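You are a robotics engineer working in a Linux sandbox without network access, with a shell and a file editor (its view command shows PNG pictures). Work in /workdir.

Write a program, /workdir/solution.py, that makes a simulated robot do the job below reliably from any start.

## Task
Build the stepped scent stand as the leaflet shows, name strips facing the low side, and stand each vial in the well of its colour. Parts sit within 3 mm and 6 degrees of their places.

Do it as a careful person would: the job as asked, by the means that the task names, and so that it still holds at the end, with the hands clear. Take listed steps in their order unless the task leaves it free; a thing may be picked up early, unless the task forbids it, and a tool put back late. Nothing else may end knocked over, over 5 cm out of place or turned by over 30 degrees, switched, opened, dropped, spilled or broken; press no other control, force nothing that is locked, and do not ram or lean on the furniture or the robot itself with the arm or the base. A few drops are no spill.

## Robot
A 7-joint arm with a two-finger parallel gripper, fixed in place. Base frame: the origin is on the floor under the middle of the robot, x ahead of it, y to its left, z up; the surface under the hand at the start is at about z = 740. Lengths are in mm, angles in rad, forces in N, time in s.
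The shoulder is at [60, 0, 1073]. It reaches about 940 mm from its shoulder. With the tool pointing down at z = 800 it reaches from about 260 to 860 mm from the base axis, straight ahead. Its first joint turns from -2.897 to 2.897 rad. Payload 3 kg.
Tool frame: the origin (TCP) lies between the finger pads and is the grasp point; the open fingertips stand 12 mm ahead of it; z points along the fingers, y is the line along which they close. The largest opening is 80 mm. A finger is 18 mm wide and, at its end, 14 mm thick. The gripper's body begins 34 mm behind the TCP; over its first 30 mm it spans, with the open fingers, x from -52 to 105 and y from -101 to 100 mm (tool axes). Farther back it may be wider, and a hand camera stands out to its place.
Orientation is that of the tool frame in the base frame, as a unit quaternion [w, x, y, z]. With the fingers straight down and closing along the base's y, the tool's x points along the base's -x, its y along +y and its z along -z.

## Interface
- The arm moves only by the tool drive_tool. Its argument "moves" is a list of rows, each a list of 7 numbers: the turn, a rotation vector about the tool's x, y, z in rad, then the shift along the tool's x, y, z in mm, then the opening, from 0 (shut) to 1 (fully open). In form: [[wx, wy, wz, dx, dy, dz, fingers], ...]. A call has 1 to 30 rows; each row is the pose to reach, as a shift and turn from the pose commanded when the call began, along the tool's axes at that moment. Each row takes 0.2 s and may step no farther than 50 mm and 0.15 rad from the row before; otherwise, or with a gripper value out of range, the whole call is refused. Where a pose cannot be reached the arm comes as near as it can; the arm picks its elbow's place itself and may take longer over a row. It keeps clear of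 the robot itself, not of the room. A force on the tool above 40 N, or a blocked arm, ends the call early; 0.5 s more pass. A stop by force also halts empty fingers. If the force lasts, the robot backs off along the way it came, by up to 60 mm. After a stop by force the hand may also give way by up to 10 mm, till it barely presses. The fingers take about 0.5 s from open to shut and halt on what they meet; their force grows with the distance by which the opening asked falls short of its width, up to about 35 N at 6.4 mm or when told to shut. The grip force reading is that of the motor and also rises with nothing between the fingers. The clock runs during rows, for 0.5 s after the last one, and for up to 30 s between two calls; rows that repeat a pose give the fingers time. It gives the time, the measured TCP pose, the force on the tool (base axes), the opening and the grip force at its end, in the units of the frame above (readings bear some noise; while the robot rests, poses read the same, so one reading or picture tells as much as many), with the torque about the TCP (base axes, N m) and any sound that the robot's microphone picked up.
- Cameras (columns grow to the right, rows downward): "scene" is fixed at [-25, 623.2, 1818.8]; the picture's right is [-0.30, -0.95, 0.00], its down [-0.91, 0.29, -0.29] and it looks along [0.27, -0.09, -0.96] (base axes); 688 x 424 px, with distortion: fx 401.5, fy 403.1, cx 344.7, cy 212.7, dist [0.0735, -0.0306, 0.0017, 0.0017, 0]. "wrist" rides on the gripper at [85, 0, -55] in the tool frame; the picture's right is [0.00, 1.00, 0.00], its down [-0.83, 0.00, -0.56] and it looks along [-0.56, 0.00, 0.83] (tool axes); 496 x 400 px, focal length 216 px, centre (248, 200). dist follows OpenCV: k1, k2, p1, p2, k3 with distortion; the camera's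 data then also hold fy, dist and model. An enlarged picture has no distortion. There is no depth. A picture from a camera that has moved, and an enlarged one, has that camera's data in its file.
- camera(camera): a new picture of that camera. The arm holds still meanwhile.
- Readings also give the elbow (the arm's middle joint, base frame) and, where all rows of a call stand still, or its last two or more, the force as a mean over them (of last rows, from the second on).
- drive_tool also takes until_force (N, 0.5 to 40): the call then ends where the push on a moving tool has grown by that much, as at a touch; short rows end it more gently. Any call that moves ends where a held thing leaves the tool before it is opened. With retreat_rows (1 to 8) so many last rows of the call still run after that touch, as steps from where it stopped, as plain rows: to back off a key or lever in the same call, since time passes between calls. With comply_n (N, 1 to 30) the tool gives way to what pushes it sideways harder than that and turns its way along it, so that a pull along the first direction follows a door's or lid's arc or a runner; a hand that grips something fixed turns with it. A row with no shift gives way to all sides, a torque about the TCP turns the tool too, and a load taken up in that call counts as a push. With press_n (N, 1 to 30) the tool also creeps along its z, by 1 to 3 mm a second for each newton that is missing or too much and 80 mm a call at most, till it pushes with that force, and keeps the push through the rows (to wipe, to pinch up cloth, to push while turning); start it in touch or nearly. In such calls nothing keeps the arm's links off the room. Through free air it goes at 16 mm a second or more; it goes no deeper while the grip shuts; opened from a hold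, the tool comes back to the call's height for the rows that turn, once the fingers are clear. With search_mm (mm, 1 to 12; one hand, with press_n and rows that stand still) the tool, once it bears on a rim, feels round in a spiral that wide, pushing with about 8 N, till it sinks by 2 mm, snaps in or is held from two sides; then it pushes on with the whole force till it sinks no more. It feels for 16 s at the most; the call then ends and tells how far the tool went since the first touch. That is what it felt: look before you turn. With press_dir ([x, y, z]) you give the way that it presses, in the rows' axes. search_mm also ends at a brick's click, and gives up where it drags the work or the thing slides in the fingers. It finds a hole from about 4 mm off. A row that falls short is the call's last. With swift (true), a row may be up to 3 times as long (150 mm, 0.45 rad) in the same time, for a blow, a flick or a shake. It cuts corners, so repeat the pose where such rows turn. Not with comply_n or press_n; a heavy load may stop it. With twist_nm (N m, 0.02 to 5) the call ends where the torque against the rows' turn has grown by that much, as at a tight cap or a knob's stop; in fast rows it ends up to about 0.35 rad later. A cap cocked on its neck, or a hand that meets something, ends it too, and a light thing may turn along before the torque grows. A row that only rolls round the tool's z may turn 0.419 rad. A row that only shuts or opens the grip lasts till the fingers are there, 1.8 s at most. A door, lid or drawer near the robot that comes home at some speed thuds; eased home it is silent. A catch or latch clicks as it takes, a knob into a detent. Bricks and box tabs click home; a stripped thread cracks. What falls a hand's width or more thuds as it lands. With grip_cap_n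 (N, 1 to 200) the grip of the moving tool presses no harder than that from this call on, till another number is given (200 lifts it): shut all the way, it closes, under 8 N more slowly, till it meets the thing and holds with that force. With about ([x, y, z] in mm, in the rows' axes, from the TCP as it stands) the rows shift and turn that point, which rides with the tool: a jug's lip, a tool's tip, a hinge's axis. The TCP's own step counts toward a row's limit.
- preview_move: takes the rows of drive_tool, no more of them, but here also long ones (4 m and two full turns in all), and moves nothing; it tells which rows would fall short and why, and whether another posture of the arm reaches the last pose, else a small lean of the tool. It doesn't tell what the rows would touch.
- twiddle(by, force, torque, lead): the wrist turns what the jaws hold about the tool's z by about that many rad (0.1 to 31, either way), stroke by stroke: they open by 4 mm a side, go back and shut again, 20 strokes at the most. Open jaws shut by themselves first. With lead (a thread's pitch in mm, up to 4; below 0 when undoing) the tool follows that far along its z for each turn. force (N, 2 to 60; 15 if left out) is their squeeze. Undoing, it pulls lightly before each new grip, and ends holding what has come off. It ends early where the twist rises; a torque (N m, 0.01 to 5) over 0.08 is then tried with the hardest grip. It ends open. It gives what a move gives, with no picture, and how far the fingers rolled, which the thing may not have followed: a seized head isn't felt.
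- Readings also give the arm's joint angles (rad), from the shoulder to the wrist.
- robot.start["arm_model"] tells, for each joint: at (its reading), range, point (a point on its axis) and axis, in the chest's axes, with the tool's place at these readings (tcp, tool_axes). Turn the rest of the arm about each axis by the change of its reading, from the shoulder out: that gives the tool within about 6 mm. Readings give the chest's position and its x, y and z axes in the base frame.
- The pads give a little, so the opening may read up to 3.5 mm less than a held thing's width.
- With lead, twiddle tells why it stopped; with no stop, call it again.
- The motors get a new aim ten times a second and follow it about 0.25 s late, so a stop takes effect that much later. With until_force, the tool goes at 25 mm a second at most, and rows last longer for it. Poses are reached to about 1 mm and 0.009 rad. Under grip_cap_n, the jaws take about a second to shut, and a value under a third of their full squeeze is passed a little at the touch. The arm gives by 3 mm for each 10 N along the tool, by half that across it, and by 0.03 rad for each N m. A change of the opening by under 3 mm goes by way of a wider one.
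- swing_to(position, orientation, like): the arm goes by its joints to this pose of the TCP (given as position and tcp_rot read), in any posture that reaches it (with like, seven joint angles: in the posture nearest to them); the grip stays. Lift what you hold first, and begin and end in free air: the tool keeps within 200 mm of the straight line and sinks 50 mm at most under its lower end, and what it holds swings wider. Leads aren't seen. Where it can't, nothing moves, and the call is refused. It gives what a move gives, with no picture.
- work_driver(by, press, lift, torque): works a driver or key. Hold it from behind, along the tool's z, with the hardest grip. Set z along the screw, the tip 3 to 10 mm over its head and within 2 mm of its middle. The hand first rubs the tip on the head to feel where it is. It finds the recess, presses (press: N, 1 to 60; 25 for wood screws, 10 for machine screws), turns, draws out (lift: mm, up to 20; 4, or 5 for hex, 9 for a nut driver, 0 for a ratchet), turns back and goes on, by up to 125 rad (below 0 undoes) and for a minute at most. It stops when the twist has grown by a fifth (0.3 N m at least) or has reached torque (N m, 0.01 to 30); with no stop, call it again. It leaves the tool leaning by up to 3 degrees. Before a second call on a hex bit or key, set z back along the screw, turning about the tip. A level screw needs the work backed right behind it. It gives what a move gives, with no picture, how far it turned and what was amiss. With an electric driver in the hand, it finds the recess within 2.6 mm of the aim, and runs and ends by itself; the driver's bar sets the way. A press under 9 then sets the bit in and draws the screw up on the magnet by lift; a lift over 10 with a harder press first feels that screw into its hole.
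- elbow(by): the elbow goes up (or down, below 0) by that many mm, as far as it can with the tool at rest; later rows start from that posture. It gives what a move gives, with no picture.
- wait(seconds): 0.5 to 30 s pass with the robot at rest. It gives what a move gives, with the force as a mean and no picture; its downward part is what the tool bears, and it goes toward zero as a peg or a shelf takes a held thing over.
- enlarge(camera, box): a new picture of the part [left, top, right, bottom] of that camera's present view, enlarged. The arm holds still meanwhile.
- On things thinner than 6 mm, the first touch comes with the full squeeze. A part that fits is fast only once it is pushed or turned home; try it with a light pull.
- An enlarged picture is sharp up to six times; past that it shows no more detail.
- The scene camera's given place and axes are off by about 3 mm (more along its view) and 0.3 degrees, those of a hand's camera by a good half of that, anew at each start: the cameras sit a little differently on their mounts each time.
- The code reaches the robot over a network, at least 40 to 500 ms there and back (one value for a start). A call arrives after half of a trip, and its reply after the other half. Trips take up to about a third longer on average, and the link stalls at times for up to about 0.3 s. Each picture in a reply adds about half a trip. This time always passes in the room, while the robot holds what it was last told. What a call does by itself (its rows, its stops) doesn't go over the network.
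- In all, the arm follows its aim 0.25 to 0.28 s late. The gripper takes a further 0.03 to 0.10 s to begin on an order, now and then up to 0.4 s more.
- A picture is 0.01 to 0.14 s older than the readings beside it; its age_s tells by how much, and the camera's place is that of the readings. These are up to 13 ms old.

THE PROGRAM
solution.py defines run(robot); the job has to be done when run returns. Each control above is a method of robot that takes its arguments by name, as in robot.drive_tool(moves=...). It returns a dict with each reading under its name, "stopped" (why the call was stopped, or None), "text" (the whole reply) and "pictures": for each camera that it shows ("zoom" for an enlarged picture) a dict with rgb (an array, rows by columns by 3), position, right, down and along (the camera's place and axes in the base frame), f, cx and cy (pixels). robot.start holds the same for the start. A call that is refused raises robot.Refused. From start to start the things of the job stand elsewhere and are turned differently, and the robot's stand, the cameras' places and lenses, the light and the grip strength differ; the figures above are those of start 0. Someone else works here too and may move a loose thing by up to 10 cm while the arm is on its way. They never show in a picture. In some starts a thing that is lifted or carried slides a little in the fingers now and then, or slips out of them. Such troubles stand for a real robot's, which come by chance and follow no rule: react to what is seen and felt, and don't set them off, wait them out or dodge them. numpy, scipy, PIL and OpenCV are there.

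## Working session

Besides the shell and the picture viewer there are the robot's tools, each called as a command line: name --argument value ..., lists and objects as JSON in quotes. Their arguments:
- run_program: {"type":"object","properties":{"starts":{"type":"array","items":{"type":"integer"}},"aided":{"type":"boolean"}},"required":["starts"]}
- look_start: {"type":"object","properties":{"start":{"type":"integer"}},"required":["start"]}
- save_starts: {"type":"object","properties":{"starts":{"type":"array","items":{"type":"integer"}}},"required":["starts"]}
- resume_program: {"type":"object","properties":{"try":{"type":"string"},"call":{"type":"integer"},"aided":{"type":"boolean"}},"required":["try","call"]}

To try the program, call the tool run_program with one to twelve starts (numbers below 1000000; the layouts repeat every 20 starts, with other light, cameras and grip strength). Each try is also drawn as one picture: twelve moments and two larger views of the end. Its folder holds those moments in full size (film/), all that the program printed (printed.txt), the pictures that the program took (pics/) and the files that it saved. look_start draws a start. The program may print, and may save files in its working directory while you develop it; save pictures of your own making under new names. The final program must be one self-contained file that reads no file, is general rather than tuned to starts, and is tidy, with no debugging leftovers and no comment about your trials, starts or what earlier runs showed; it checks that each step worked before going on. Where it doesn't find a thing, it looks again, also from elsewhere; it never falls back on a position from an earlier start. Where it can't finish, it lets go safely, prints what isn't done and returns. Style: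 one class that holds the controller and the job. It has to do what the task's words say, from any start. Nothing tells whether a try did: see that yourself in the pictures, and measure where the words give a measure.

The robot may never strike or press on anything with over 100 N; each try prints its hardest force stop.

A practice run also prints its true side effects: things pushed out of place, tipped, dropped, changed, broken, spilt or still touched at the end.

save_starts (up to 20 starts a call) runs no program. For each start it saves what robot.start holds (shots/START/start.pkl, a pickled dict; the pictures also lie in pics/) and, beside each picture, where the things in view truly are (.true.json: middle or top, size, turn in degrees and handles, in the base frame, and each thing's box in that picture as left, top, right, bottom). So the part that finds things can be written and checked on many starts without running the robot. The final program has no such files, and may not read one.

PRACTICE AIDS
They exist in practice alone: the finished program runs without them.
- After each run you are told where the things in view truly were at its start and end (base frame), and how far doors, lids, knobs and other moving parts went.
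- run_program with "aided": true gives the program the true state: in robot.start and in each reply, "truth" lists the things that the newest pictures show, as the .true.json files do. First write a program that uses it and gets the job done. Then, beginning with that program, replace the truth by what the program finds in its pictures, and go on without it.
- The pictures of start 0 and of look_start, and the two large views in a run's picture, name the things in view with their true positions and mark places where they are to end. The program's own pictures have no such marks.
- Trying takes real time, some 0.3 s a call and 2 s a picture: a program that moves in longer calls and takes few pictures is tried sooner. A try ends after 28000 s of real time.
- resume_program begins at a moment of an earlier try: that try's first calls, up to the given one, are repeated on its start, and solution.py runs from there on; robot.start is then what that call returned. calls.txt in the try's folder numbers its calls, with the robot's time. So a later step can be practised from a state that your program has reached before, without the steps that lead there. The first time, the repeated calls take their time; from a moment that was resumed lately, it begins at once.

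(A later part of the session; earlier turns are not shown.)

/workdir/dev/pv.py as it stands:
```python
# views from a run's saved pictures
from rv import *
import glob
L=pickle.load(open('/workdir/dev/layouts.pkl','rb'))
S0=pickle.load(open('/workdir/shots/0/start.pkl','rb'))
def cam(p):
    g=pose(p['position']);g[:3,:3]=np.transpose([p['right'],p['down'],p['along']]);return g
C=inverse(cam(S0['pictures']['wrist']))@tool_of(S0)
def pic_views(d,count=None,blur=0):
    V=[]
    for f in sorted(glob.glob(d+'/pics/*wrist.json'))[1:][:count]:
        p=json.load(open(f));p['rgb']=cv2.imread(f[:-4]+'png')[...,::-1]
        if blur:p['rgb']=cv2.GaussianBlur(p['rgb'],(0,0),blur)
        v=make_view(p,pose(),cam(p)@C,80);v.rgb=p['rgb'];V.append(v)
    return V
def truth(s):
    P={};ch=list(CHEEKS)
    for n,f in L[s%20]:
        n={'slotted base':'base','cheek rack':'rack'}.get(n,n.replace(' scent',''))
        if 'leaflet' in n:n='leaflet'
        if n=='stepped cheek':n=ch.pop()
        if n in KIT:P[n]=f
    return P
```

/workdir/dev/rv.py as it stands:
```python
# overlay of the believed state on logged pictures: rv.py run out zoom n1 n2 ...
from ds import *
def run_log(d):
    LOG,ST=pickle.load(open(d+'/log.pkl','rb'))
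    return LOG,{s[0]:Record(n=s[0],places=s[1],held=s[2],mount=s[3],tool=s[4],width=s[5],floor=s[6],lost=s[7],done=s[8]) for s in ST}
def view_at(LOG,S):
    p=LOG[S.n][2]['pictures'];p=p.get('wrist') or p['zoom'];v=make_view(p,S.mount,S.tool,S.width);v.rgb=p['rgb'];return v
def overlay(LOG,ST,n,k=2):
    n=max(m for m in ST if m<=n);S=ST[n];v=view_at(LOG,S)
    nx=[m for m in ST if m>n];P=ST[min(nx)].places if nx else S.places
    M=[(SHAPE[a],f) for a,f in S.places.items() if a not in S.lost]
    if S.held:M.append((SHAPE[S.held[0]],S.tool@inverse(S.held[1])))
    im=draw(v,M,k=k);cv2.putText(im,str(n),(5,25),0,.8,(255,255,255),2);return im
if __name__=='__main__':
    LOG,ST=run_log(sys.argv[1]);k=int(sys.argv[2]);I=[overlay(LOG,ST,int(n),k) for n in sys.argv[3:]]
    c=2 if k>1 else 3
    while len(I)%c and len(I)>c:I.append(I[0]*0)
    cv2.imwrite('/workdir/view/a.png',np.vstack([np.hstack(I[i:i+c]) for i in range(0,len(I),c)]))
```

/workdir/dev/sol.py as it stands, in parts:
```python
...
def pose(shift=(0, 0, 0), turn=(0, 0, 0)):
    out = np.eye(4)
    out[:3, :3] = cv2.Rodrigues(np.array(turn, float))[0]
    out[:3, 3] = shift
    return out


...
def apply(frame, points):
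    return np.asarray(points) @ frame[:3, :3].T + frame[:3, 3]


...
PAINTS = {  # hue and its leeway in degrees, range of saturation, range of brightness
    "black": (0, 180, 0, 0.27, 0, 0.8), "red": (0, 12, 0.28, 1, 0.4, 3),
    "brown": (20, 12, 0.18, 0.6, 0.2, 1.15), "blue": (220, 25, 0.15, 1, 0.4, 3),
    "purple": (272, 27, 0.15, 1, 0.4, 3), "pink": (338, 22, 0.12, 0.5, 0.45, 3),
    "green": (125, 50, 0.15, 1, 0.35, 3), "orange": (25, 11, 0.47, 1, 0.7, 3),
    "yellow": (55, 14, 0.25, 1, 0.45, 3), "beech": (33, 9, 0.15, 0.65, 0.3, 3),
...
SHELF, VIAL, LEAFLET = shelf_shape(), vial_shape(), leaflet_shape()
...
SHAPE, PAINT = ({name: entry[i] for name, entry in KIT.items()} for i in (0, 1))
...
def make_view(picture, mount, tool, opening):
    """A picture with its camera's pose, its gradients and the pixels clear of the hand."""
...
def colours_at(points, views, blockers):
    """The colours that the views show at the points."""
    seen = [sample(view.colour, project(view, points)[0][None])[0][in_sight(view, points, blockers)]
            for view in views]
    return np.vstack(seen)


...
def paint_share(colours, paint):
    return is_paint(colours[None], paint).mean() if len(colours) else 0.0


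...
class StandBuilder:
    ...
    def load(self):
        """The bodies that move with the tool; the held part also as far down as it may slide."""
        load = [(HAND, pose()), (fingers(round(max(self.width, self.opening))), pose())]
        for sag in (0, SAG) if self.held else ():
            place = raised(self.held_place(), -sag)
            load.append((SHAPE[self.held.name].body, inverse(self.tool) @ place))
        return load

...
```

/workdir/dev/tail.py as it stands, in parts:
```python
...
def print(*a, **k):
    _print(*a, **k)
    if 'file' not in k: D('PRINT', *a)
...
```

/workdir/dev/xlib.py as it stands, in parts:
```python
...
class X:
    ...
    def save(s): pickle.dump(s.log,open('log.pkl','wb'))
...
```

View /workdir/view/c.png

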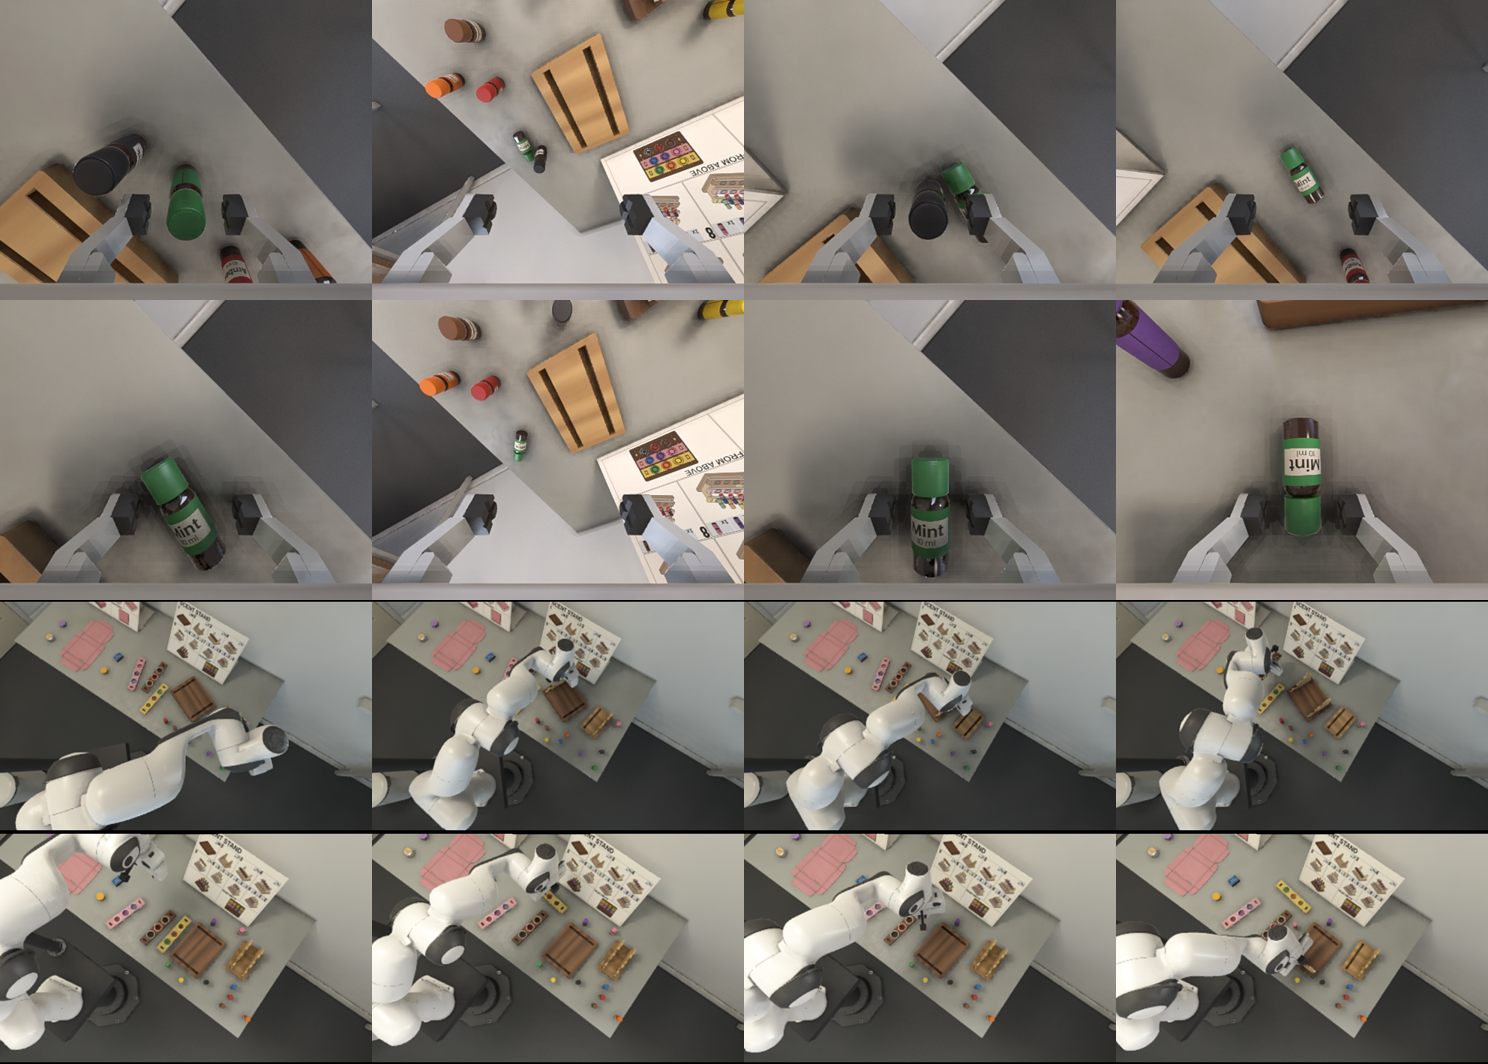

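run_program --starts '[320,321,322,323,324,325,326,327,328,329]'

```text
start 320: the program ran to its end; ended at 599 s after 392 calls; force stops 0; side effects: none; picture: runs/042_start320/film.png
truly, at the start (base frame, mm): slotted base middle [425.0, 536.0, 751.0], turned 52.0 degrees; stepped cheek middle [571.0, 470.0, 799.0], turned -49.0 degrees; stepped cheek middle [613.0, 422.0, 799.0], turned -49.0 degrees; base note shelf middle [175.0, 742.0, 748.0], turned 59.0 degrees; brown scent vial middle [533.0, 245.0, 772.0], turned -130.0 degrees; red scent vial middle [421.0, 316.0, 772.0], turned 63.0 degrees; black scent vial middle [243.0, 492.0, 772.0], turned -18.0 degrees; heart note shelf middle [45.0, 799.0, 748.0], turned -111.0 degrees; pink scent vial middle [635.0, 349.0, 772.0], turned 64.0 degrees; purple scent vial middle [491.0, 267.0, 772.0], turned -28.0 degrees; blue scent vial middle [561.0, 280.0, 772.0], turned 102.0 degrees; top note shelf middle [309.0, 662.0, 748.0], turned 38.0 degrees; yellow scent vial middle [723.0, 375.0, 772.0], turned -34.0 degrees; orange scent vial middle [368.0, 362.0, 772.0], turned -95.0 degrees; green scent vial middle [625.0, 282.0, 772.0], turned -109.0 degrees; cheek rack middle [592.0, 446.0, 749.0], turned -49.0 degrees
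truly, at the end (base frame, mm): slotted base middle [425.0, 536.0, 751.0], turned 52.0 degrees; stepped cheek middle [481.0, 610.0, 805.0], turned 52.0 degrees; stepped cheek middle [369.0, 464.0, 805.0], turned 52.0 degrees; base note shelf middle [464.0, 507.0, 784.0], turned 52.0 degrees; brown scent vial middle [432.0, 466.0, 813.0], turned 177.0 degrees; red scent vial middle [464.0, 507.0, 813.0], turned 11.0 degrees; black scent vial middle [496.0, 548.0, 813.0], turned -160.0 degrees; heart note shelf middle [425.0, 537.0, 818.0], turned 52.0 degrees; pink scent vial middle [394.0, 496.0, 847.0], turned -4.0 degrees; purple scent vial middle [426.0, 537.0, 847.0], turned -81.0 degrees; blue scent vial middle [458.0, 578.0, 847.0], turned 34.0 degrees; top note shelf middle [386.0, 567.0, 852.0], turned 52.0 degrees; yellow scent vial middle [354.0, 527.0, 881.0], turned 3.0 degrees; orange scent vial middle [386.0, 568.0, 881.0], turned -72.0 degrees; green scent vial middle [418.0, 609.0, 881.0], turned -88.0 degrees; leaflet middle [595.0, 757.0, 873.0], turned -46.0 degrees
truly, parts that move: gift box right front ear turns from 90 (shut) to 0 (open) degrees: 0 at the start, 0 to 0 on the way, 0 at the end
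The stand is built and filled.

start 321: the program ran to its end; ended at 849 s after 421 calls; force stops 0; side effects: none; picture: runs/042_start321/film.png
truly, at the start (base frame, mm): slotted base middle [638.0, 276.0, 751.0], turned -49.0 degrees; stepped cheek middle [840.0, 160.0, 799.0], turned -29.0 degrees; stepped cheek middle [896.0, 129.0, 799.0], turned -29.0 degrees; base note shelf middle [429.0, 444.0, 748.0], turned 41.0 degrees; brown scent vial middle [748.0, -44.0, 772.0], turned 59.0 degrees; red scent vial middle [510.0, 156.0, 772.0], turned -129.0 degrees; black scent vial middle [804.0, -77.0, 772.0], turned -29.0 degrees; heart note shelf middle [357.0, 567.0, 748.0], turned -142.0 degrees; pink scent vial middle [747.0, 22.0, 772.0], turned 117.0 degrees; purple scent vial middle [687.0, 5.0, 772.0], turned 40.0 degrees; blue scent vial middle [831.0, -26.0, 772.0], turned -5.0 degrees; top note shelf middle [482.0, 375.0, 748.0], turned 39.0 degrees; yellow scent vial middle [802.0, 314.0, 772.0], turned 107.0 degrees; orange scent vial middle [615.0, 75.0, 772.0], turned -82.0 degrees; green scent vial middle [448.0, 213.0, 772.0], turned 162.0 degrees
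truly, at the end (base frame, mm): slotted base middle [636.0, 267.0, 751.0], turned -49.0 degrees; stepped cheek middle [576.0, 336.0, 805.0], turned 131.0 degrees; stepped cheek middle [697.0, 198.0, 805.0], turned 131.0 degrees; base note shelf middle [674.0, 299.0, 784.0], turned 131.0 degrees; brown scent vial middle [709.0, 260.0, 813.0], turned 68.0 degrees; red scent vial middle [674.0, 299.0, 813.0], turned 1.0 degrees; black scent vial middle [640.0, 338.0, 813.0], turned -168.0 degrees; heart note shelf middle [637.0, 267.0, 818.0], turned 131.0 degrees; pink scent vial middle [671.0, 228.0, 847.0], turned 158.0 degrees; purple scent vial middle [637.0, 267.0, 847.0], turned 81.0 degrees; blue scent vial middle [603.0, 306.0, 847.0], turned 36.0 degrees; top note shelf middle [599.0, 234.0, 852.0], turned 131.0 degrees; yellow scent vial middle [634.0, 195.0, 881.0], turned 118.0 degrees; orange scent vial middle [600.0, 234.0, 881.0], turned -86.0 degrees; green scent vial middle [566.0, 273.0, 881.0], turned 158.0 degrees; cheek rack middle [868.0, 145.0, 749.0], turned -29.0 degrees
At the base note shelf: not seen where it was: first cheek.
At the base note shelf: the base note shelf slipped out.
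At the base note shelf: the base note shelf is not seen as it was set down.
The stand is built and filled.

start 322: the program ran to its end; ended at 657 s after 380 calls; force stops 0; side effects: none; picture: runs/042_start322/film.png
truly, at the start (base frame, mm): slotted base middle [436.0, 414.0, 751.0], turned 53.0 degrees; stepped cheek middle [594.0, 258.0, 799.0], turned -46.0 degrees; stepped cheek middle [639.0, 212.0, 799.0], turned -46.0 degrees; base note shelf middle [249.0, 580.0, 748.0], turned 51.0 degrees; brown scent vial middle [547.0, 41.0, 772.0], turned -119.0 degrees; red scent vial middle [296.0, 273.0, 772.0], turned -17.0 degrees; black scent vial middle [160.0, 429.0, 772.0], turned -105.0 degrees; heart note shelf middle [46.0, 630.0, 748.0], turned -123.0 degrees; pink scent vial middle [478.0, 111.0, 772.0], turned -146.0 degrees; purple scent vial middle [378.0, 235.0, 772.0], turned -50.0 degrees; blue scent vial middle [464.0, 7.0, 772.0], turned -132.0 degrees; top note shelf middle [305.0, 487.0, 748.0], turned 44.0 degrees; yellow scent vial middle [566.0, 311.0, 772.0], turned 167.0 degrees; orange scent vial middle [621.0, 109.0, 772.0], turned -94.0 degrees; green scent vial middle [560.0, -12.0, 772.0], turned 143.0 degrees; cheek rack middle [617.0, 235.0, 749.0], turned -46.0 degrees
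truly, at the end (base frame, mm): slotted base middle [436.0, 414.0, 751.0], turned 53.0 degrees; stepped cheek middle [492.0, 488.0, 805.0], turned 53.0 degrees; stepped cheek middle [381.0, 341.0, 805.0], turned 53.0 degrees; base note shelf middle [476.0, 385.0, 784.0], turned 53.0 degrees; brown scent vial middle [445.0, 344.0, 813.0], turned -142.0 degrees; red scent vial middle [476.0, 385.0, 813.0], turned -84.0 degrees; black scent vial middle [507.0, 426.0, 813.0], turned 158.0 degrees; heart note shelf middle [437.0, 414.0, 818.0], turned 53.0 degrees; pink scent vial middle [406.0, 373.0, 847.0], turned 161.0 degrees; purple scent vial middle [437.0, 414.0, 847.0], turned -162.0 degrees; blue scent vial middle [469.0, 456.0, 847.0], turned -169.0 degrees; top note shelf middle [397.0, 444.0, 852.0], turned 53.0 degrees; yellow scent vial middle [365.0, 404.0, 881.0], turned -170.0 degrees; orange scent vial middle [397.0, 445.0, 881.0], turned -56.0 degrees; green scent vial middle [428.0, 487.0, 881.0], turned -149.0 degrees; leaflet middle [685.0, 565.0, 873.0], turned -45.0 degrees
truly, parts that move: gift box right front ear turns from 90 (shut) to 0 (open) degrees: 0 at the start, 0 to 0 on the way, 0 at the end; gift box right back ear turns from 90 (shut) to 0 (open) degrees: 0 at the start, 0 to 0 on the way, 0 at the end; gift box right side turns from 90 (shut) to 0 (open) degrees: 0 at the start, 0 to 0 on the way, 0 at the end
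The stand is built and filled.

start 323: the program ran to its end; ended at 754 s after 475 calls; force stops 0; side effects: none; picture: runs/042_start323/film.png
truly, at the start (base frame, mm): slotted base middle [494.0, 567.0, 751.0], turned -142.0 degrees; stepped cheek middle [615.0, 363.0, 799.0], turned -17.0 degrees; stepped cheek middle [676.0, 345.0, 799.0], turned -17.0 degrees; base note shelf middle [328.0, 716.0, 748.0], turned 46.0 degrees; brown scent vial middle [484.0, 308.0, 772.0], turned 101.0 degrees; red scent vial middle [377.0, 397.0, 772.0], turned 65.0 degrees; black scent vial middle [304.0, 482.0, 772.0], turned 131.0 degrees; heart note shelf middle [237.0, 841.0, 748.0], turned 7.0 degrees; pink scent vial middle [431.0, 325.0, 772.0], turned 138.0 degrees; purple scent vial middle [784.0, 440.0, 772.0], turned -21.0 degrees; blue scent vial middle [509.0, 232.0, 772.0], turned 48.0 degrees; top note shelf middle [314.0, 602.0, 748.0], turned 45.0 degrees; yellow scent vial middle [466.0, 210.0, 772.0], turned 128.0 degrees; orange scent vial middle [587.0, 156.0, 772.0], turned 88.0 degrees; green scent vial middle [695.0, 220.0, 772.0], turned 177.0 degrees; cheek rack middle [645.0, 354.0, 749.0], turned -17.0 degrees
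truly, at the end (base frame, mm): slotted base middle [494.0, 567.0, 751.0], turned -142.0 degrees; stepped cheek middle [421.0, 511.0, 805.0], turned 38.0 degrees; stepped cheek middle [567.0, 624.0, 805.0], turned 38.0 degrees; base note shelf middle [524.0, 528.0, 784.0], turned 38.0 degrees; brown scent vial middle [483.0, 497.0, 813.0], turned 33.0 degrees; red scent vial middle [524.0, 529.0, 813.0], turned -18.0 degrees; black scent vial middle [565.0, 560.0, 813.0], turned -132.0 degrees; heart note shelf middle [494.0, 568.0, 818.0], turned 38.0 degrees; pink scent vial middle [454.0, 536.0, 847.0], turned 55.0 degrees; purple scent vial middle [494.0, 568.0, 847.0], turned 77.0 degrees; blue scent vial middle [536.0, 599.0, 847.0], turned -20.0 degrees; top note shelf middle [463.0, 607.0, 852.0], turned 38.0 degrees; yellow scent vial middle [423.0, 576.0, 881.0], turned 151.0 degrees; orange scent vial middle [464.0, 608.0, 881.0], turned 126.0 degrees; green scent vial middle [504.0, 640.0, 881.0], turned -21.0 degrees; cheek rack middle [645.0, 354.0, 749.0], turned -17.0 degrees
truly, parts that move: gift box right front ear turns from 90 (shut) to 0 (open) degrees: 0 at the start, 0 to 0 on the way, 0 at the end; gift box right back ear turns from 90 (shut) to 0 (open) degrees: 0 at the start, 0 to 0 on the way, 0 at the end; gift box right side turns from 90 (shut) to 0 (open) degrees: 0 at the start, 0 to 0 on the way, 0 at the end
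At the green vial: the green vial slipped out.
At the green vial: the arm was stopped on its way up.
The stand is built and filled.

start 324: the program ran to its end; ended at 657 s after 393 calls; force stops 0; side effects: none; picture: runs/042_start324/film.png
truly, at the start (base frame, mm): slotted base middle [259.0, 484.0, 751.0], turned -51.0 degrees; stepped cheek middle [417.0, 349.0, 799.0], turned -45.0 degrees; stepped cheek middle [462.0, 303.0, 799.0], turned -45.0 degrees; base note shelf middle [148.0, 761.0, 748.0], turned 46.0 degrees; brown scent vial middle [203.0, 299.0, 772.0], turned -162.0 degrees; red scent vial middle [278.0, 275.0, 772.0], turned 104.0 degrees; black scent vial middle [126.0, 405.0, 772.0], turned 141.0 degrees; heart note shelf middle [29.0, 778.0, 748.0], turned 65.0 degrees; pink scent vial middle [546.0, 293.0, 772.0], turned -165.0 degrees; purple scent vial middle [376.0, 554.0, 772.0], turned -47.0 degrees; blue scent vial middle [342.0, 223.0, 772.0], turned -101.0 degrees; top note shelf middle [123.0, 618.0, 748.0], turned 47.0 degrees; yellow scent vial middle [477.0, 243.0, 772.0], turned 155.0 degrees; orange scent vial middle [255.0, 228.0, 772.0], turned 6.0 degrees; green scent vial middle [157.0, 359.0, 772.0], turned 149.0 degrees
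truly, at the end (base frame, mm): slotted base middle [259.0, 484.0, 751.0], turned -51.0 degrees; stepped cheek middle [317.0, 412.0, 805.0], turned 129.0 degrees; stepped cheek middle [202.0, 555.0, 805.0], turned 129.0 degrees; base note shelf middle [299.0, 515.0, 784.0], turned 129.0 degrees; brown scent vial middle [332.0, 474.0, 813.0], turned 165.0 degrees; red scent vial middle [298.0, 515.0, 813.0], turned 173.0 degrees; black scent vial middle [265.0, 555.0, 813.0], turned -15.0 degrees; heart note shelf middle [260.0, 484.0, 818.0], turned 129.0 degrees; pink scent vial middle [292.0, 444.0, 847.0], turned -156.0 degrees; purple scent vial middle [260.0, 485.0, 847.0], turned -68.0 degrees; blue scent vial middle [228.0, 525.0, 847.0], turned 102.0 degrees; top note shelf middle [220.0, 453.0, 852.0], turned 129.0 degrees; yellow scent vial middle [253.0, 413.0, 881.0], turned -166.0 degrees; orange scent vial middle [220.0, 453.0, 881.0], turned 45.0 degrees; green scent vial middle [188.0, 494.0, 881.0], turned 157.0 degrees; leaflet middle [489.0, 645.0, 873.0], turned -41.0 degrees
The stand is built and filled.

start 325: the program ran to its end; ended at 203 s after 82 calls; force stops 0; side effects: none; picture: runs/042_start325/film.png
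truly, at the start (base frame, mm): slotted base middle [602.0, 417.0, 751.0], turned 145.0 degrees; stepped cheek middle [776.0, 307.0, 799.0], turned -27.0 degrees; stepped cheek middle [833.0, 278.0, 799.0], turned -27.0 degrees; base note shelf middle [356.0, 554.0, 748.0], turned -124.0 degrees; brown scent vial middle [543.0, 210.0, 772.0], turned -117.0 degrees; red scent vial middle [584.0, 94.0, 772.0], turned -81.0 degrees; black scent vial middle [655.0, 112.0, 772.0], turned 159.0 degrees; heart note shelf middle [276.0, 675.0, 748.0], turned -109.0 degrees; pink scent vial middle [842.0, 141.0, 772.0], turned -171.0 degrees; purple scent vial middle [497.0, 320.0, 772.0], turned -54.0 degrees; blue scent vial middle [659.0, 172.0, 772.0], turned -155.0 degrees; top note shelf middle [431.0, 504.0, 748.0], turned 42.0 degrees; yellow scent vial middle [916.0, 242.0, 772.0], turned 165.0 degrees; orange scent vial middle [447.0, 367.0, 772.0], turned -124.0 degrees; green scent vial middle [606.0, 203.0, 772.0], turned 86.0 degrees; votive middle [133.0, 713.0, 754.0], turned -45.0 degrees
truly, at the end (base frame, mm): slotted base middle [602.0, 417.0, 751.0], turned 145.0 degrees; stepped cheek middle [776.0, 307.0, 799.0], turned -27.0 degrees; stepped cheek middle [833.0, 278.0, 799.0], turned -27.0 degrees; base note shelf middle [356.0, 554.0, 748.0], turned -124.0 degrees; brown scent vial middle [543.0, 210.0, 772.0], turned -117.0 degrees; red scent vial middle [584.0, 94.0, 772.0], turned -81.0 degrees; black scent vial middle [655.0, 112.0, 772.0], turned 159.0 degrees; heart note shelf middle [276.0, 675.0, 748.0], turned -109.0 degrees; pink scent vial middle [842.0, 141.0, 772.0], turned -171.0 degrees; purple scent vial middle [497.0, 320.0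, 772.0], turned -54.0 degrees; blue scent vial middle [659.0, 172.0, 772.0], turned -155.0 degrees; top note shelf middle [431.0, 504.0, 748.0], turned 42.0 degrees; yellow scent vial middle [916.0, 242.0, 772.0], turned 165.0 degrees; orange scent vial middle [447.0, 367.0, 772.0], turned -124.0 degrees; green scent vial middle [606.0, 203.0, 772.0], turned 86.0 degrees; votive middle [133.0, 713.0, 754.0], turned -45.0 degrees
truly, parts that move: gift box inner wall turns from 90 (shut) to 0 (open) degrees: 0 at the start, 0 to 0 on the way, 0 at the end
Stopped: RuntimeError('not found: heart note shelf').
Not done: first cheek, second cheek, base note shelf, heart note shelf, top note shelf, green vial, orange vial, yellow vial, blue vial, purple vial, pink vial, black vial, red vial, brown vial.

start 326: the program ran to its end; ended at 659 s after 418 calls; force stops 0; side effects: none; picture: runs/042_start326/film.png
truly, at the start (base frame, mm): slotted base middle [472.0, 501.0, 751.0], turned -45.0 degrees; stepped cheek middle [674.0, 448.0, 799.0], turned -61.0 degrees; stepped cheek middle [705.0, 392.0, 799.0], turned -61.0 degrees; base note shelf middle [278.0, 712.0, 748.0], turned 38.0 degrees; brown scent vial middle [314.0, 485.0, 772.0], turned -132.0 degrees; red scent vial middle [601.0, 630.0, 772.0], turned 136.0 degrees; black scent vial middle [755.0, 332.0, 772.0], turned 10.0 degrees; heart note shelf middle [164.0, 739.0, 748.0], turned -148.0 degrees; pink scent vial middle [391.0, 336.0, 772.0], turned -168.0 degrees; purple scent vial middle [527.0, 314.0, 772.0], turned 108.0 degrees; blue scent vial middle [584.0, 229.0, 772.0], turned -92.0 degrees; top note shelf middle [328.0, 614.0, 748.0], turned -151.0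 degrees; yellow scent vial middle [574.0, 125.0, 772.0], turned -25.0 degrees; orange scent vial middle [648.0, 178.0, 772.0], turned 7.0 degrees; green scent vial middle [636.0, 567.0, 772.0], turned -103.0 degrees
truly, at the end (base frame, mm): slotted base middle [472.0, 501.0, 751.0], turned -45.0 degrees; stepped cheek middle [408.0, 566.0, 805.0], turned 135.0 degrees; stepped cheek middle [538.0, 436.0, 805.0], turned 135.0 degrees; base note shelf middle [508.0, 536.0, 784.0], turned 135.0 degrees; brown scent vial middle [545.0, 499.0, 813.0], turned -42.0 degrees; red scent vial middle [508.0, 536.0, 813.0], turned -43.0 degrees; black scent vial middle [471.0, 572.0, 813.0], turned -155.0 degrees; heart note shelf middle [473.0, 501.0, 818.0], turned 135.0 degrees; pink scent vial middle [511.0, 464.0, 847.0], turned -168.0 degrees; purple scent vial middle [473.0, 501.0, 847.0], turned 78.0 degrees; blue scent vial middle [436.0, 538.0, 847.0], turned -77.0 degrees; top note shelf middle [438.0, 466.0, 852.0], turned 135.0 degrees; yellow scent vial middle [475.0, 429.0, 881.0], turned 5.0 degrees; orange scent vial middle [438.0, 466.0, 881.0], turned 36.0 degrees; green scent vial middle [402.0, 503.0, 881.0], turned -88.0 degrees; leaflet middle [663.0, 753.0, 873.0], turned -47.0 degrees
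The stand is built and filled.

start 327: the program ran to its end; ended at 702 s after 411 calls; force stops 0; side effects: none; picture: runs/042_start327/film.png
truly, at the start (base frame, mm): slotted base middle [474.0, 317.0, 751.0], turned 36.0 degrees; stepped cheek middle [759.0, 247.0, 799.0], turned -36.0 degrees; stepped cheek middle [811.0, 209.0, 799.0], turned -36.0 degrees; base note shelf middle [351.0, 537.0, 748.0], turned 45.0 degrees; brown scent vial middle [683.0, 114.0, 772.0], turned -68.0 degrees; red scent vial middle [747.0, 80.0, 772.0], turned -35.0 degrees; black scent vial middle [590.0, 26.0, 772.0], turned 59.0 degrees; heart note shelf middle [272.0, 617.0, 748.0], turned -156.0 degrees; pink scent vial middle [664.0, 299.0, 772.0], turned 171.0 degrees; purple scent vial middle [551.0, 481.0, 772.0], turned 109.0 degrees; blue scent vial middle [709.0, 4.0, 772.0], turned 127.0 degrees; top note shelf middle [401.0, 458.0, 748.0], turned 43.0 degrees; yellow scent vial middle [587.0, 216.0, 772.0], turned 103.0 degrees; orange scent vial middle [898.0, 181.0, 772.0], turned 105.0 degrees; green scent vial middle [655.0, 442.0, 772.0], turned -60.0 degrees
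truly, at the end (base frame, mm): slotted base middle [474.0, 317.0, 751.0], turned 36.0 degrees; stepped cheek middle [399.0, 264.0, 805.0], turned 35.0 degrees; stepped cheek middle [549.0, 371.0, 805.0], turned 35.0 degrees; base note shelf middle [503.0, 277.0, 784.0], turned 36.0 degrees; brown scent vial middle [461.0, 247.0, 813.0], turned 27.0 degrees; red scent vial middle [503.0, 277.0, 813.0], turned 91.0 degrees; black scent vial middle [545.0, 308.0, 813.0], turned 19.0 degrees; heart note shelf middle [475.0, 317.0, 818.0], turned 36.0 degrees; pink scent vial middle [433.0, 287.0, 847.0], turned 86.0 degrees; purple scent vial middle [475.0, 317.0, 847.0], turned -66.0 degrees; blue scent vial middle [518.0, 347.0, 847.0], turned 73.0 degrees; top note shelf middle [446.0, 358.0, 852.0], turned 35.0 degrees; yellow scent vial middle [404.0, 328.0, 881.0], turned 137.0 degrees; orange scent vial middle [446.0, 358.0, 881.0], turned -70.0 degrees; green scent vial middle [488.0, 389.0, 881.0], turned -70.0 degrees
At the second cheek: the second cheek does not go in.
The stand is built and filled.

start 328: the program ran to its end; ended at 770 s after 434 calls; force stops 0; side effects: none; picture: runs/042_start328/film.png
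truly, at the start (base frame, mm): slotted base middle [577.0, 390.0, 751.0], turned 53.0 degrees; stepped cheek middle [749.0, 270.0, 799.0], turned -31.0 degrees; stepped cheek middle [804.0, 237.0, 799.0], turned -31.0 degrees; base note shelf middle [358.0, 547.0, 748.0], turned 54.0 degrees; brown scent vial middle [525.0, 206.0, 772.0], turned 86.0 degrees; red scent vial middle [668.0, -28.0, 772.0], turned 103.0 degrees; black scent vial middle [338.0, 303.0, 772.0], turned -93.0 degrees; heart note shelf middle [240.0, 662.0, 748.0], turned -146.0 degrees; pink scent vial middle [450.0, 290.0, 772.0], turned -169.0 degrees; purple scent vial middle [694.0, 14.0, 772.0], turned -22.0 degrees; blue scent vial middle [392.0, 282.0, 772.0], turned 145.0 degrees; top note shelf middle [441.0, 507.0, 748.0], turned 49.0 degrees; yellow scent vial middle [443.0, 234.0, 772.0], turned 44.0 degrees; orange scent vial middle [615.0, 174.0, 772.0], turned -60.0 degrees; green scent vial middle [346.0, 395.0, 772.0], turned -113.0 degrees
truly, at the end (base frame, mm): slotted base middle [577.0, 390.0, 751.0], turned 53.0 degrees; stepped cheek middle [522.0, 317.0, 805.0], turned 53.0 degrees; stepped cheek middle [633.0, 464.0, 805.0], turned 53.0 degrees; base note shelf middle [618.0, 361.0, 784.0], turned 53.0 degrees; brown scent vial middle [586.0, 320.0, 813.0], turned 79.0 degrees; red scent vial middle [617.0, 361.0, 813.0], turned 82.0 degrees; black scent vial middle [649.0, 403.0, 813.0], turned -177.0 degrees; heart note shelf middle [578.0, 390.0, 818.0], turned 53.0 degrees; pink scent vial middle [546.0, 349.0, 847.0], turned -101.0 degrees; purple scent vial middle [579.0, 390.0, 847.0], turned -59.0 degrees; blue scent vial middle [610.0, 432.0,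 847.0], turned 63.0 degrees; top note shelf middle [538.0, 420.0, 852.0], turned 53.0 degrees; yellow scent vial middle [507.0, 380.0, 881.0], turned 52.0 degrees; orange scent vial middle [538.0, 421.0, 881.0], turned -37.0 degrees; green scent vial middle [569.0, 462.0, 881.0], turned -120.0 degrees; cheek rack middle [777.0, 253.0, 749.0], turned -31.0 degrees
truly, parts that move: gift box right side turns from 90 (shut) to 0 (open) degrees: 0 at the start, 0 to 0 on the way, 0 at the end; gift box right front ear turns from 90 (shut) to 0 (open) degrees: 0 at the start, 0 to 0 on the way, 0 at the end; gift box right lid wing turns from 90 (shut) to 0 (open) degrees: 0 at the start, 0 to 0 on the way, 0 at the end; gift box lid turns from 90 (shut) to 0 (open) degrees: -0 at the start, -0 to -0 on the way, -0 at the end; gift box right back ear turns from 90 (shut) to 0 (open) degrees: 0 at the start, 0 to 0 on the way, 0 at the end
At the second cheek: the second cheek slipped out.
At the top note shelf: the grasp no longer suits the top note shelf.
At the top note shelf: the grasp no longer suits the top note shelf.
The stand is built and filled.

start 329: the program ran to its end; ended at 1264 s after 399 calls; force stops 0; side effects: none; picture: runs/042_start329/film.png
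truly, at the start (base frame, mm): slotted base middle [710.0, 393.0, 751.0], turned 44.0 degrees; stepped cheek middle [799.0, 270.0, 799.0], turned -35.0 degrees; stepped cheek middle [852.0, 233.0, 799.0], turned -35.0 degrees; base note shelf middle [481.0, 561.0, 748.0], turned 57.0 degrees; brown scent vial middle [703.0, 129.0, 772.0], turned -171.0 degrees; red scent vial middle [843.0, 78.0, 772.0], turned -59.0 degrees; black scent vial middle [633.0, 143.0, 772.0], turned 120.0 degrees; heart note shelf middle [395.0, 679.0, 748.0], turned -112.0 degrees; pink scent vial middle [575.0, 188.0, 772.0], turned 10.0 degrees; purple scent vial middle [922.0, 163.0, 772.0], turned 116.0 degrees; blue scent vial middle [716.0, 60.0, 772.0], turned 37.0 degrees; top note shelf middle [573.0, 504.0, 748.0], turned -136.0 degrees; yellow scent vial middle [542.0, 347.0, 772.0], turned 164.0 degrees; orange scent vial middle [767.0, 103.0, 772.0], turned -4.0 degrees; green scent vial middle [584.0, 245.0, 772.0], turned 23.0 degrees
truly, at the end (base frame, mm): slotted base middle [710.0, 393.0, 751.0], turned 44.0 degrees; stepped cheek middle [777.0, 456.0, 805.0], turned 44.0 degrees; stepped cheek middle [644.0, 329.0, 805.0], turned 44.0 degrees; base note shelf middle [745.0, 357.0, 784.0], turned 44.0 degrees; brown scent vial middle [703.0, 129.0, 772.0], turned -171.0 degrees; red scent vial middle [843.0, 78.0, 772.0], turned -59.0 degrees; black scent vial middle [633.0, 143.0, 772.0], turned 120.0 degrees; heart note shelf middle [710.0, 393.0, 818.0], turned 44.0 degrees; pink scent vial middle [673.0, 357.0, 847.0], turned -52.0 degrees; purple scent vial middle [710.0, 394.0, 847.0], turned -140.0 degrees; blue scent vial middle [748.0, 429.0, 847.0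], turned 6.0 degrees; top note shelf middle [676.0, 429.0, 852.0], turned 44.0 degrees; yellow scent vial middle [639.0, 394.0, 881.0], turned -137.0 degrees; orange scent vial middle [677.0, 429.0, 881.0], turned 10.0 degrees; green scent vial middle [714.0, 465.0, 881.0], turned 21.0 degrees; cheek rack middle [825.0, 251.0, 749.0], turned -35.0 degrees
At the black vial: the black vial cannot be got at.
At the black vial: the black vial cannot be got at.
At the black vial: the black vial cannot be got at.
At the black vial: the black vial cannot be got at.
At the black vial: the black vial cannot be got at.
At the black vial: the black vial cannot be got at.
At the black vial: the black vial cannot be got at.
At the black vial: the black vial cannot be got at.
At the black vial: the black vial cannot be got at.
At the black vial: the black vial cannot be got at.
At the black vial: the black vial cannot be got at.
At the black vial: the black vial cannot be got at.
At the black vial: the black vial cannot be got at.
At the black vial: the black vial cannot be got at.
At the black vial: the black vial cannot be got at.
Not done: black vial, red vial, brown vial.
```

```bash
cd /workdir; cat dev/t30.py; grep -n "^def " src/d_vision.py; python3 - <<'E'
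import glob, os
from PIL import Image
d='runs/042_start325'
pics=sorted(glob.glob(d+'/pics/*_wrist.png'), key=lambda f:int(os.path.basename(f).split('_')[0]))
print(len(pics))
M=Image.new('RGB',(4*330,3*266))
for k,f in enumerate(pics[:12]): M.paste(Image.open(f).resize((330,266)),(k%4*330,k//4*266))
M.save('view/c.png')
E
```

```text
# first survey with extra mount error and blur: t30.py SCALE RUN...
from pv import *
k=float(sys.argv[1])
for d in sys.argv[2:]:
    s=int(d.split('start')[1]);R=np.random.default_rng(s+int(10*k));blur=k*R.uniform(0,.9);V=pic_views(d,11,blur);T=truth(s)
    e=pose(k*R.normal(0,(2,2,3)),k*R.normal(0,.2*DEG,3))
    for v in V:v.given=v.camera=v.given@e
    B=StandBuilder(Record(start=S0,Refused=KeyError));Q=[V];B.survey=lambda:Q.pop(0);t=time.time()
    try:B.find_kit()
    except IndexError:pass
    E={n:min(norm((p-T[m])[:2]@(50*(n in ROWS or n in CHEEKS),0,0,1)) for m in (CHEEKS if n in CHEEKS else [n])) for n,p in B.places.items()}
    lf=E.pop('leaflet',0);w=max(E,key=E.get,default=None);S={n:B.examine(n,p,V,CLOSE).score for n,p in B.places.items()};lo=min(S,key=S.get,default=None)
    print(s,'m%.0f b%.1f'%(norm(B.mount[:3,3]),blur),B.lost or '',w and '%s %.1f'%(w[:6],E[w]),'lf %.0f'%lf,lo and '%s %.2f'%(lo[:6],S[lo]),'z%.1f'%(B.floor-740),'%.0fs'%(time.time()-t),flush=True)
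14:def project(view, points):
21:def sample(image, pixels, blend=cv2.INTER_LINEAR):
25:def make_view(picture, mount, tool, opening):
41:def balanced(rgb, clear):
51:def cover(layer, view, points, margin=7):
60:def in_sight(view, points, blockers):
74:def outline(shape, frame, eye):
86:def match_edges(view, members, blockers, floor, centre, spread):
125:def pull_of_edges(where, strength, weight, moved, blur):
131:def fit(members, views, blockers, floor, spread, rounds=2):
169:def weight_of_evidence(found):
173:def ring_masked(place, views, blockers):
182:def fit_in_hand(shape, frame, view, blockers, down):
206:def calibrate(members, views, blockers, floor, mount):
240:def colours_at(points, views, blockers):
247:def is_paint(image, paint):
254:def paint_share(colours, paint):
258:def stray_paint(view, paint, things):
275:def tumble(shape, views, layers, low, high, count=30):
305:def overlap(shape, frame, views, layers):
320:def lookalikes(shape):
331:def make_chart(views, low, high, cell=2.0):
337:def flatten(chart, view, image, z):
353:def edge_map(chart, z):
367:def sweep(chart, shape, rest, floor, count=120):
34
```

View /workdir/view/c.png

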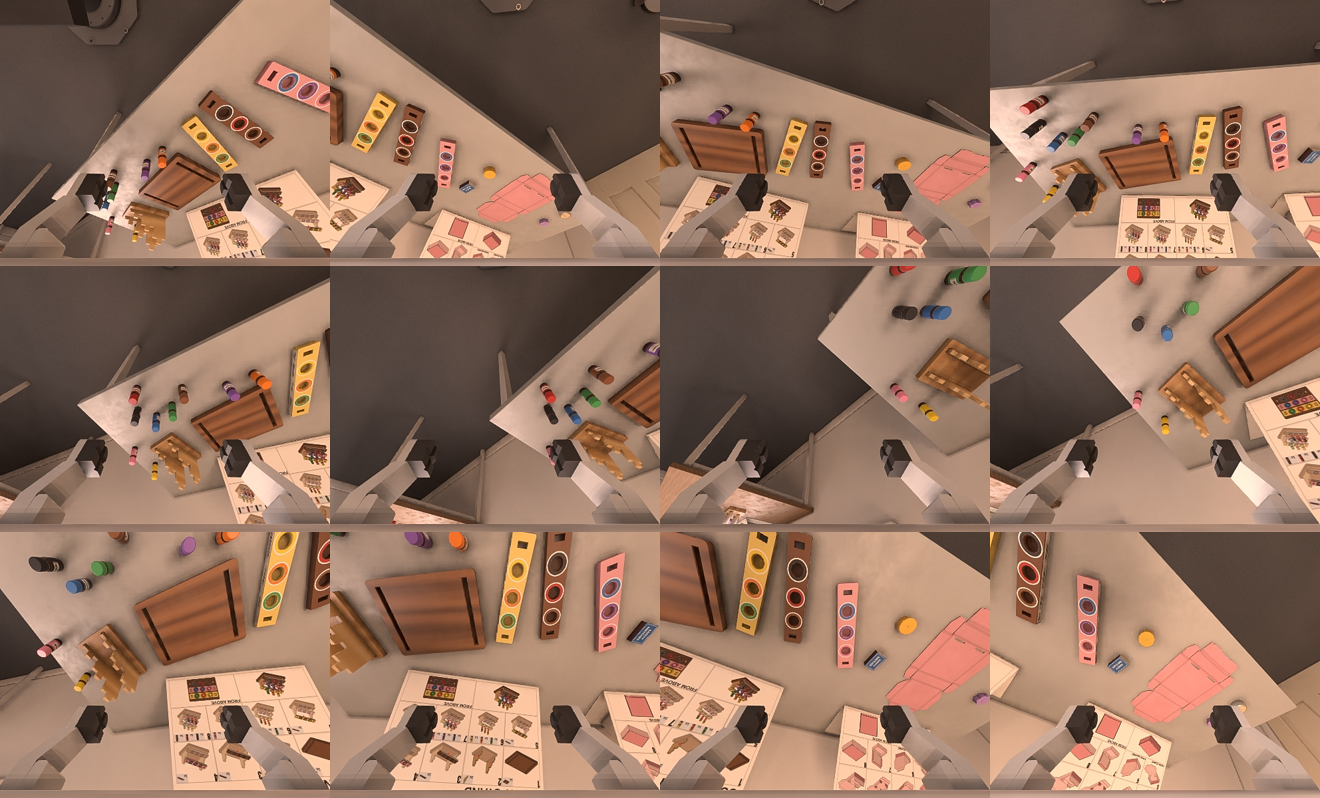

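```bash
cd /workdir && sed -n 1,58p src/d_vision.py; sed -n 240,273p src/d_vision.py; cat dev/pv.py
```

```text
# ---------------------------------------------------------------- seeing

OPPONENT = np.float32([[0.33, 0.34, 0.33], [0.7, -0.7, 0], [0.45, 0.45, -0.9]])
FAINT_EDGE = 2.5  # grey levels per pixel
FINEST = 0.5  # offsets of edges count in pixels, or in this length where a pixel is smaller
ABSENT, DOUBTFUL, SURE, PLAIN = 0.15, 0.28, 0.4, 0.58  # shares of edges that the pictures bear out

# Expected errors of a pose: along and about the base axes, and in the fingers the tool's axes.
CLOSE, ROUGH = (2, 2, 0, 0, 0, 0.01), (6, 6, 0, 0, 0, 0.03)
LOOSE, ASKEW = (2, 2, 2, 0.02, 0.02, 0.02), (5, 5, 6, 0.1, 0.1, 0.05)
FIRM, SLID = (0.7, 0.15, 0.7, 0.003, 0.01, 0.003), (4, 0.3, 4, 0.005, 0.1, 0.005)


def project(view, points):
    """Pixels and depths of points."""
    local = apply(inverse(view.camera), points)
    depth = local[..., 2].clip(1e-3)
    return local[..., :2] * view.f / depth[..., None] + view.centre, depth


def sample(image, pixels, blend=cv2.INTER_LINEAR):
    return cv2.remap(image, pixels.clip(-9, 9999).astype(np.float32), None, blend)


def make_view(picture, mount, tool, opening):
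    """A picture with its camera's pose, its gradients and the pixels clear of the hand."""
    given = pose(picture["position"])
    given[:3, :3] = np.transpose([picture["right"], picture["down"], picture["along"]])
    view = Record(given=given, camera=given @ mount, f=picture["f"], tool=tool,
                  centre=np.array([picture["cx"], picture["cy"]]) - 0.5)
    rgb = cv2.GaussianBlur(np.float32(picture["rgb"]), (0, 0), 0.7)
    view.clear = np.pad(np.ones((rgb.shape[0] - 6, rgb.shape[1] - 6), np.uint8), 3)
    for lump in fingers(round(opening)).lumps + HAND.lumps[:1]:
        cover(view.clear, view, apply(tool, lump[lump[:, 2] > -40]))
    channels = rgb @ OPPONENT.T
    view.slopes = [cv2.Scharr(channels, cv2.CV_32F, *way, scale=1 / 32) for way in ((1, 0), (0, 1))]
    view.colour = balanced(rgb, view.clear > 0)
    return view


def balanced(rgb, clear):
    """Colours as multiples of the picture's plain light grey."""
    least, most = rgb.min(2), rgb.max(2)
    light = clear & (least >= 0.5 * np.percentile(least[clear], 90))
    plain = light & (least > 0.72 * most)
    colour = rgb / np.median(rgb[plain if plain.sum() > 500 else light], 0).clip(1)
    colour[(rgb[..., 0] > 249) & (190 < least) & (least < 247), 0] *= 1.1  # glare clips pink's red
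    return colour


def cover(layer, view, points, margin=7):
    """Clears the part of a layer of a view that the points span."""
    pixels, depth = project(view, points)
    if (depth > 5).any():
        hull = cv2.convexHull(pixels[depth > 5].astype(np.int32))
        cv2.fillConvexPoly(layer, hull, 0)
        cv2.polylines(layer, [hull], True, 0, margin)

def colours_at(points, views, blockers):
    """The colours that the views show at the points."""
    seen = [sample(view.colour, project(view, points)[0][None])[0][in_sight(view, points, blockers)]
            for view in views]
    return np.vstack(seen)


def is_paint(image, paint):
    hue, leeway, least, most, darkest, lightest = PAINTS[paint]
    h, s, v = cv2.split(cv2.cvtColor(image, cv2.COLOR_RGB2HSV))
    return ((abs((h - hue + 180) % 360 - 180) <= leeway) & (least <= s) & (s <= most)
            & (darkest <= v) & (v <= lightest))


def paint_share(colours, paint):
    return is_paint(colours[None], paint).mean() if len(colours) else 0.0


def stray_paint(view, paint, things):
    """Per pixel, 1 for paint that the things (body, pose, paint) do not account for.

    Elsewhere it is 0 on things of a like colour, -0.5 on other things and -1 beside them.
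    """
    telling, bare = view.clear.copy(), view.clear.copy()
    for solid, frame, own in things:
        for lump in solid.lumps:
            cover(bare, view, apply(frame, lump))
            if own == paint or {own, paint} <= {"brown", "beech"}:
                cover(telling, view, apply(frame, lump))
    painted = is_paint(view.colour, "deep black" if paint == "black" else paint) * telling
    painted = cv2.morphologyEx(painted, cv2.MORPH_OPEN, np.ones((3, 3)))
    painted = cv2.morphologyEx(painted, cv2.MORPH_CLOSE, np.ones((13, 13)))
    return cv2.GaussianBlur(np.where(painted, 1, np.float32(bare + telling) / -2), (0, 0), 2)

# views from a run's saved pictures
from rv import *
import glob
L=pickle.load(open('/workdir/dev/layouts.pkl','rb'))
S0=pickle.load(open('/workdir/shots/0/start.pkl','rb'))
def cam(p):
    g=pose(p['position']);g[:3,:3]=np.transpose([p['right'],p['down'],p['along']]);return g
C=inverse(cam(S0['pictures']['wrist']))@tool_of(S0)
def pic_views(d,count=None,blur=0):
    V=[]
    for f in sorted(glob.glob(d+'/pics/*wrist.json'))[1:][:count]:
        p=json.load(open(f));p['rgb']=cv2.imread(f[:-4]+'png')[...,::-1]
        if blur:p['rgb']=cv2.GaussianBlur(p['rgb'],(0,0),blur)
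        v=make_view(p,pose(),cam(p)@C,80);v.rgb=p['rgb'];V.append(v)
    return V
def truth(s):
    P={};ch=list(CHEEKS)
    for n,f in L[s%20]:
        n={'slotted base':'base','cheek rack':'rack'}.get(n,n.replace(' scent',''))
        if 'leaflet' in n:n='leaflet'
        if n=='stepped cheek':n=ch.pop()
        if n in KIT:P[n]=f
    return P
```

```bash
cd /workdir && cat > dev/t35.py <<'E'
from pv import *
d=sys.argv[1];s=int(d.split('start')[1]);V=pic_views(d,11);T=truth(s)
for v in V:
    rgb=cv2.GaussianBlur(np.float32(v.rgb),(0,0),.7);clear=v.clear>0
    least,most=rgb.min(2),rgb.max(2)
    light=clear&(least>=.5*np.percentile(least[clear],90));plain=light&(least>.72*most)
    n='heart note shelf';c=colours_at(apply(T[n],SHELF.skin),[v],[(SHELF.body,T[n])])
    print(light.sum(),plain.sum(),np.median(rgb[light],0).round(),np.median(rgb[plain],0).round() if plain.any() else '',len(c) and np.median(cv2.cvtColor(c[None],cv2.COLOR_RGB2HSV)[0],0).round(2),'%.2f'%paint_share(c,'pink'))
for n in T:
    c=colours_at(apply(T[n],SHAPE[n].skin),V,[(SHAPE[m].body,T[m]) for m in T]);h=cv2.cvtColor(c[None],cv2.COLOR_RGB2HSV)[0];h[:,0]=(h[:,0]-PAINTS[PAINT[n]][0]+180)%360-180
    print(n,np.median(h,0).round(2),'%.2f'%paint_share(c,PAINT[n]),end='; ')
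E
OMP_NUM_THREADS=1 python3 dev/t35.py runs/042_start325
```

```text
74230 432 [192. 148. 122.] [141. 123. 124.] [346.83   0.22   1.27] 1.00
85270 3803 [178. 139. 116.] [188. 155. 137.] [2.43 0.28 1.24] 0.00
88680 13390 [195. 155. 129.] [215. 180. 162.] [4.16 0.3  1.17] 0.16
73237 10535 [179. 143. 120.] [188. 156. 139.] 0 0.00
96089 39713 [113.  91.  73.] [86. 70. 64.] 0 0.00
95541 23214 [151. 121. 102.] [85. 69. 63.] 0 0.00
87052 10687 [189. 153. 131.] [216. 179. 157.] 0 0.00
114898 14745 [182. 146. 123.] [195. 161. 142.] 0 0.00
117111 3738 [184. 145. 119.] [181. 149. 132.] [3.39 0.28 1.31] 0.37
131918 900 [194. 146. 120.] [133. 119. 126.] [16.69  0.44  1.8 ] 0.00
115592 1721 [201. 154. 128.] [220. 186. 167.] [2.95 0.31 1.1 ] 0.00
base [4.88 0.5  0.75] 0.92; second cheek [1.08 0.48 0.99] 1.00; first cheek [0.74 0.49 1.03] 1.00; base note shelf [3.13 0.49 0.67] 0.95; brown vial [3.27 0.47 0.76] 0.62; red vial [4.41 0.58 1.07] 0.76; black vial [15.36  0.09  0.57] 0.71; heart note shelf [25.12  0.29  1.24] 0.20; pink vial [6.05 0.31 1.08] 0.87; purple vial [4.21 0.4  0.79] 0.84; blue vial [-5.35  0.54  1.04] 0.90; top note shelf [-9.32  0.52  1.29] 0.81; yellow vial [-7.32  0.66  1.12] 0.96; orange vial [0.16 0.76 1.04] 0.85; green vial [-1.31  0.43  0.89] 0.86; rack [-1.87  0.52  0.95] 0.99; leaflet [37.11  0.12  1.31] 0.87; 
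```

```bash
cd /workdir && cat > dev/t36.py <<'E'
# cache raw colours of the things at their true places, and thinned pictures, for balance studies
from pv import *
from multiprocessing import Pool
def one(d):
    s=int(d.split('start')[1] if 'start' in d else d.split('/')[1]);T=truth(s);out=[]
    fs=sorted(glob.glob(d+'/pics/*wrist.json'),key=lambda f:int(f.split('/')[-1].split('_')[0]))[:12]
    for f in fs:
        p=json.load(open(f));p['rgb']=cv2.imread(f[:-4]+'png')[...,::-1]
        v=make_view(p,pose(),cam(p)@C,80);v.colour=cv2.GaussianBlur(np.float32(p['rgb']),(0,0),.7)
        out.append((v.colour[::3,::3][v.clear[::3,::3]>0].round().astype(np.uint8),{n:colours_at(apply(T[n],SHAPE[n].skin),[v],[(SHAPE[m].body,T[m]) for m in T]) for n in T}))
    return s,out
ds={int(d.split('/')[1]):d for d in glob.glob('shots/*')}
ds.update({int(d.split('start')[1]):d for d in sorted(glob.glob('runs/*start*')) if int(d[5:8])>=18 and d.split('start')[1].isdigit() and len(glob.glob(d+'/pics/*wrist.json'))>=12})
with Pool(2) as P:R=dict(P.map(one,list(ds.values())))
pickle.dump(R,open('dev/raw.pkl','wb'));print(len(R),sum(len(v)>1 for v in R.values()))
E
ls shots/1000 shots/1000/pics | head -12; ls runs/042_start325/pics | head -4; time OMP_NUM_THREADS=1 python3 dev/t36.py
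```

```text
shots/1000:
pics
start.pkl

shots/1000/pics:
000_scene.json
000_scene.png
000_scene.true.json
000_wrist.json
000_wrist.png
000_wrist.true.json
000_scene.json
000_scene.png
000_wrist.json
000_wrist.png
288 101
real	0m27.542s
user	0m43.616s
sys	0m1.599s
```

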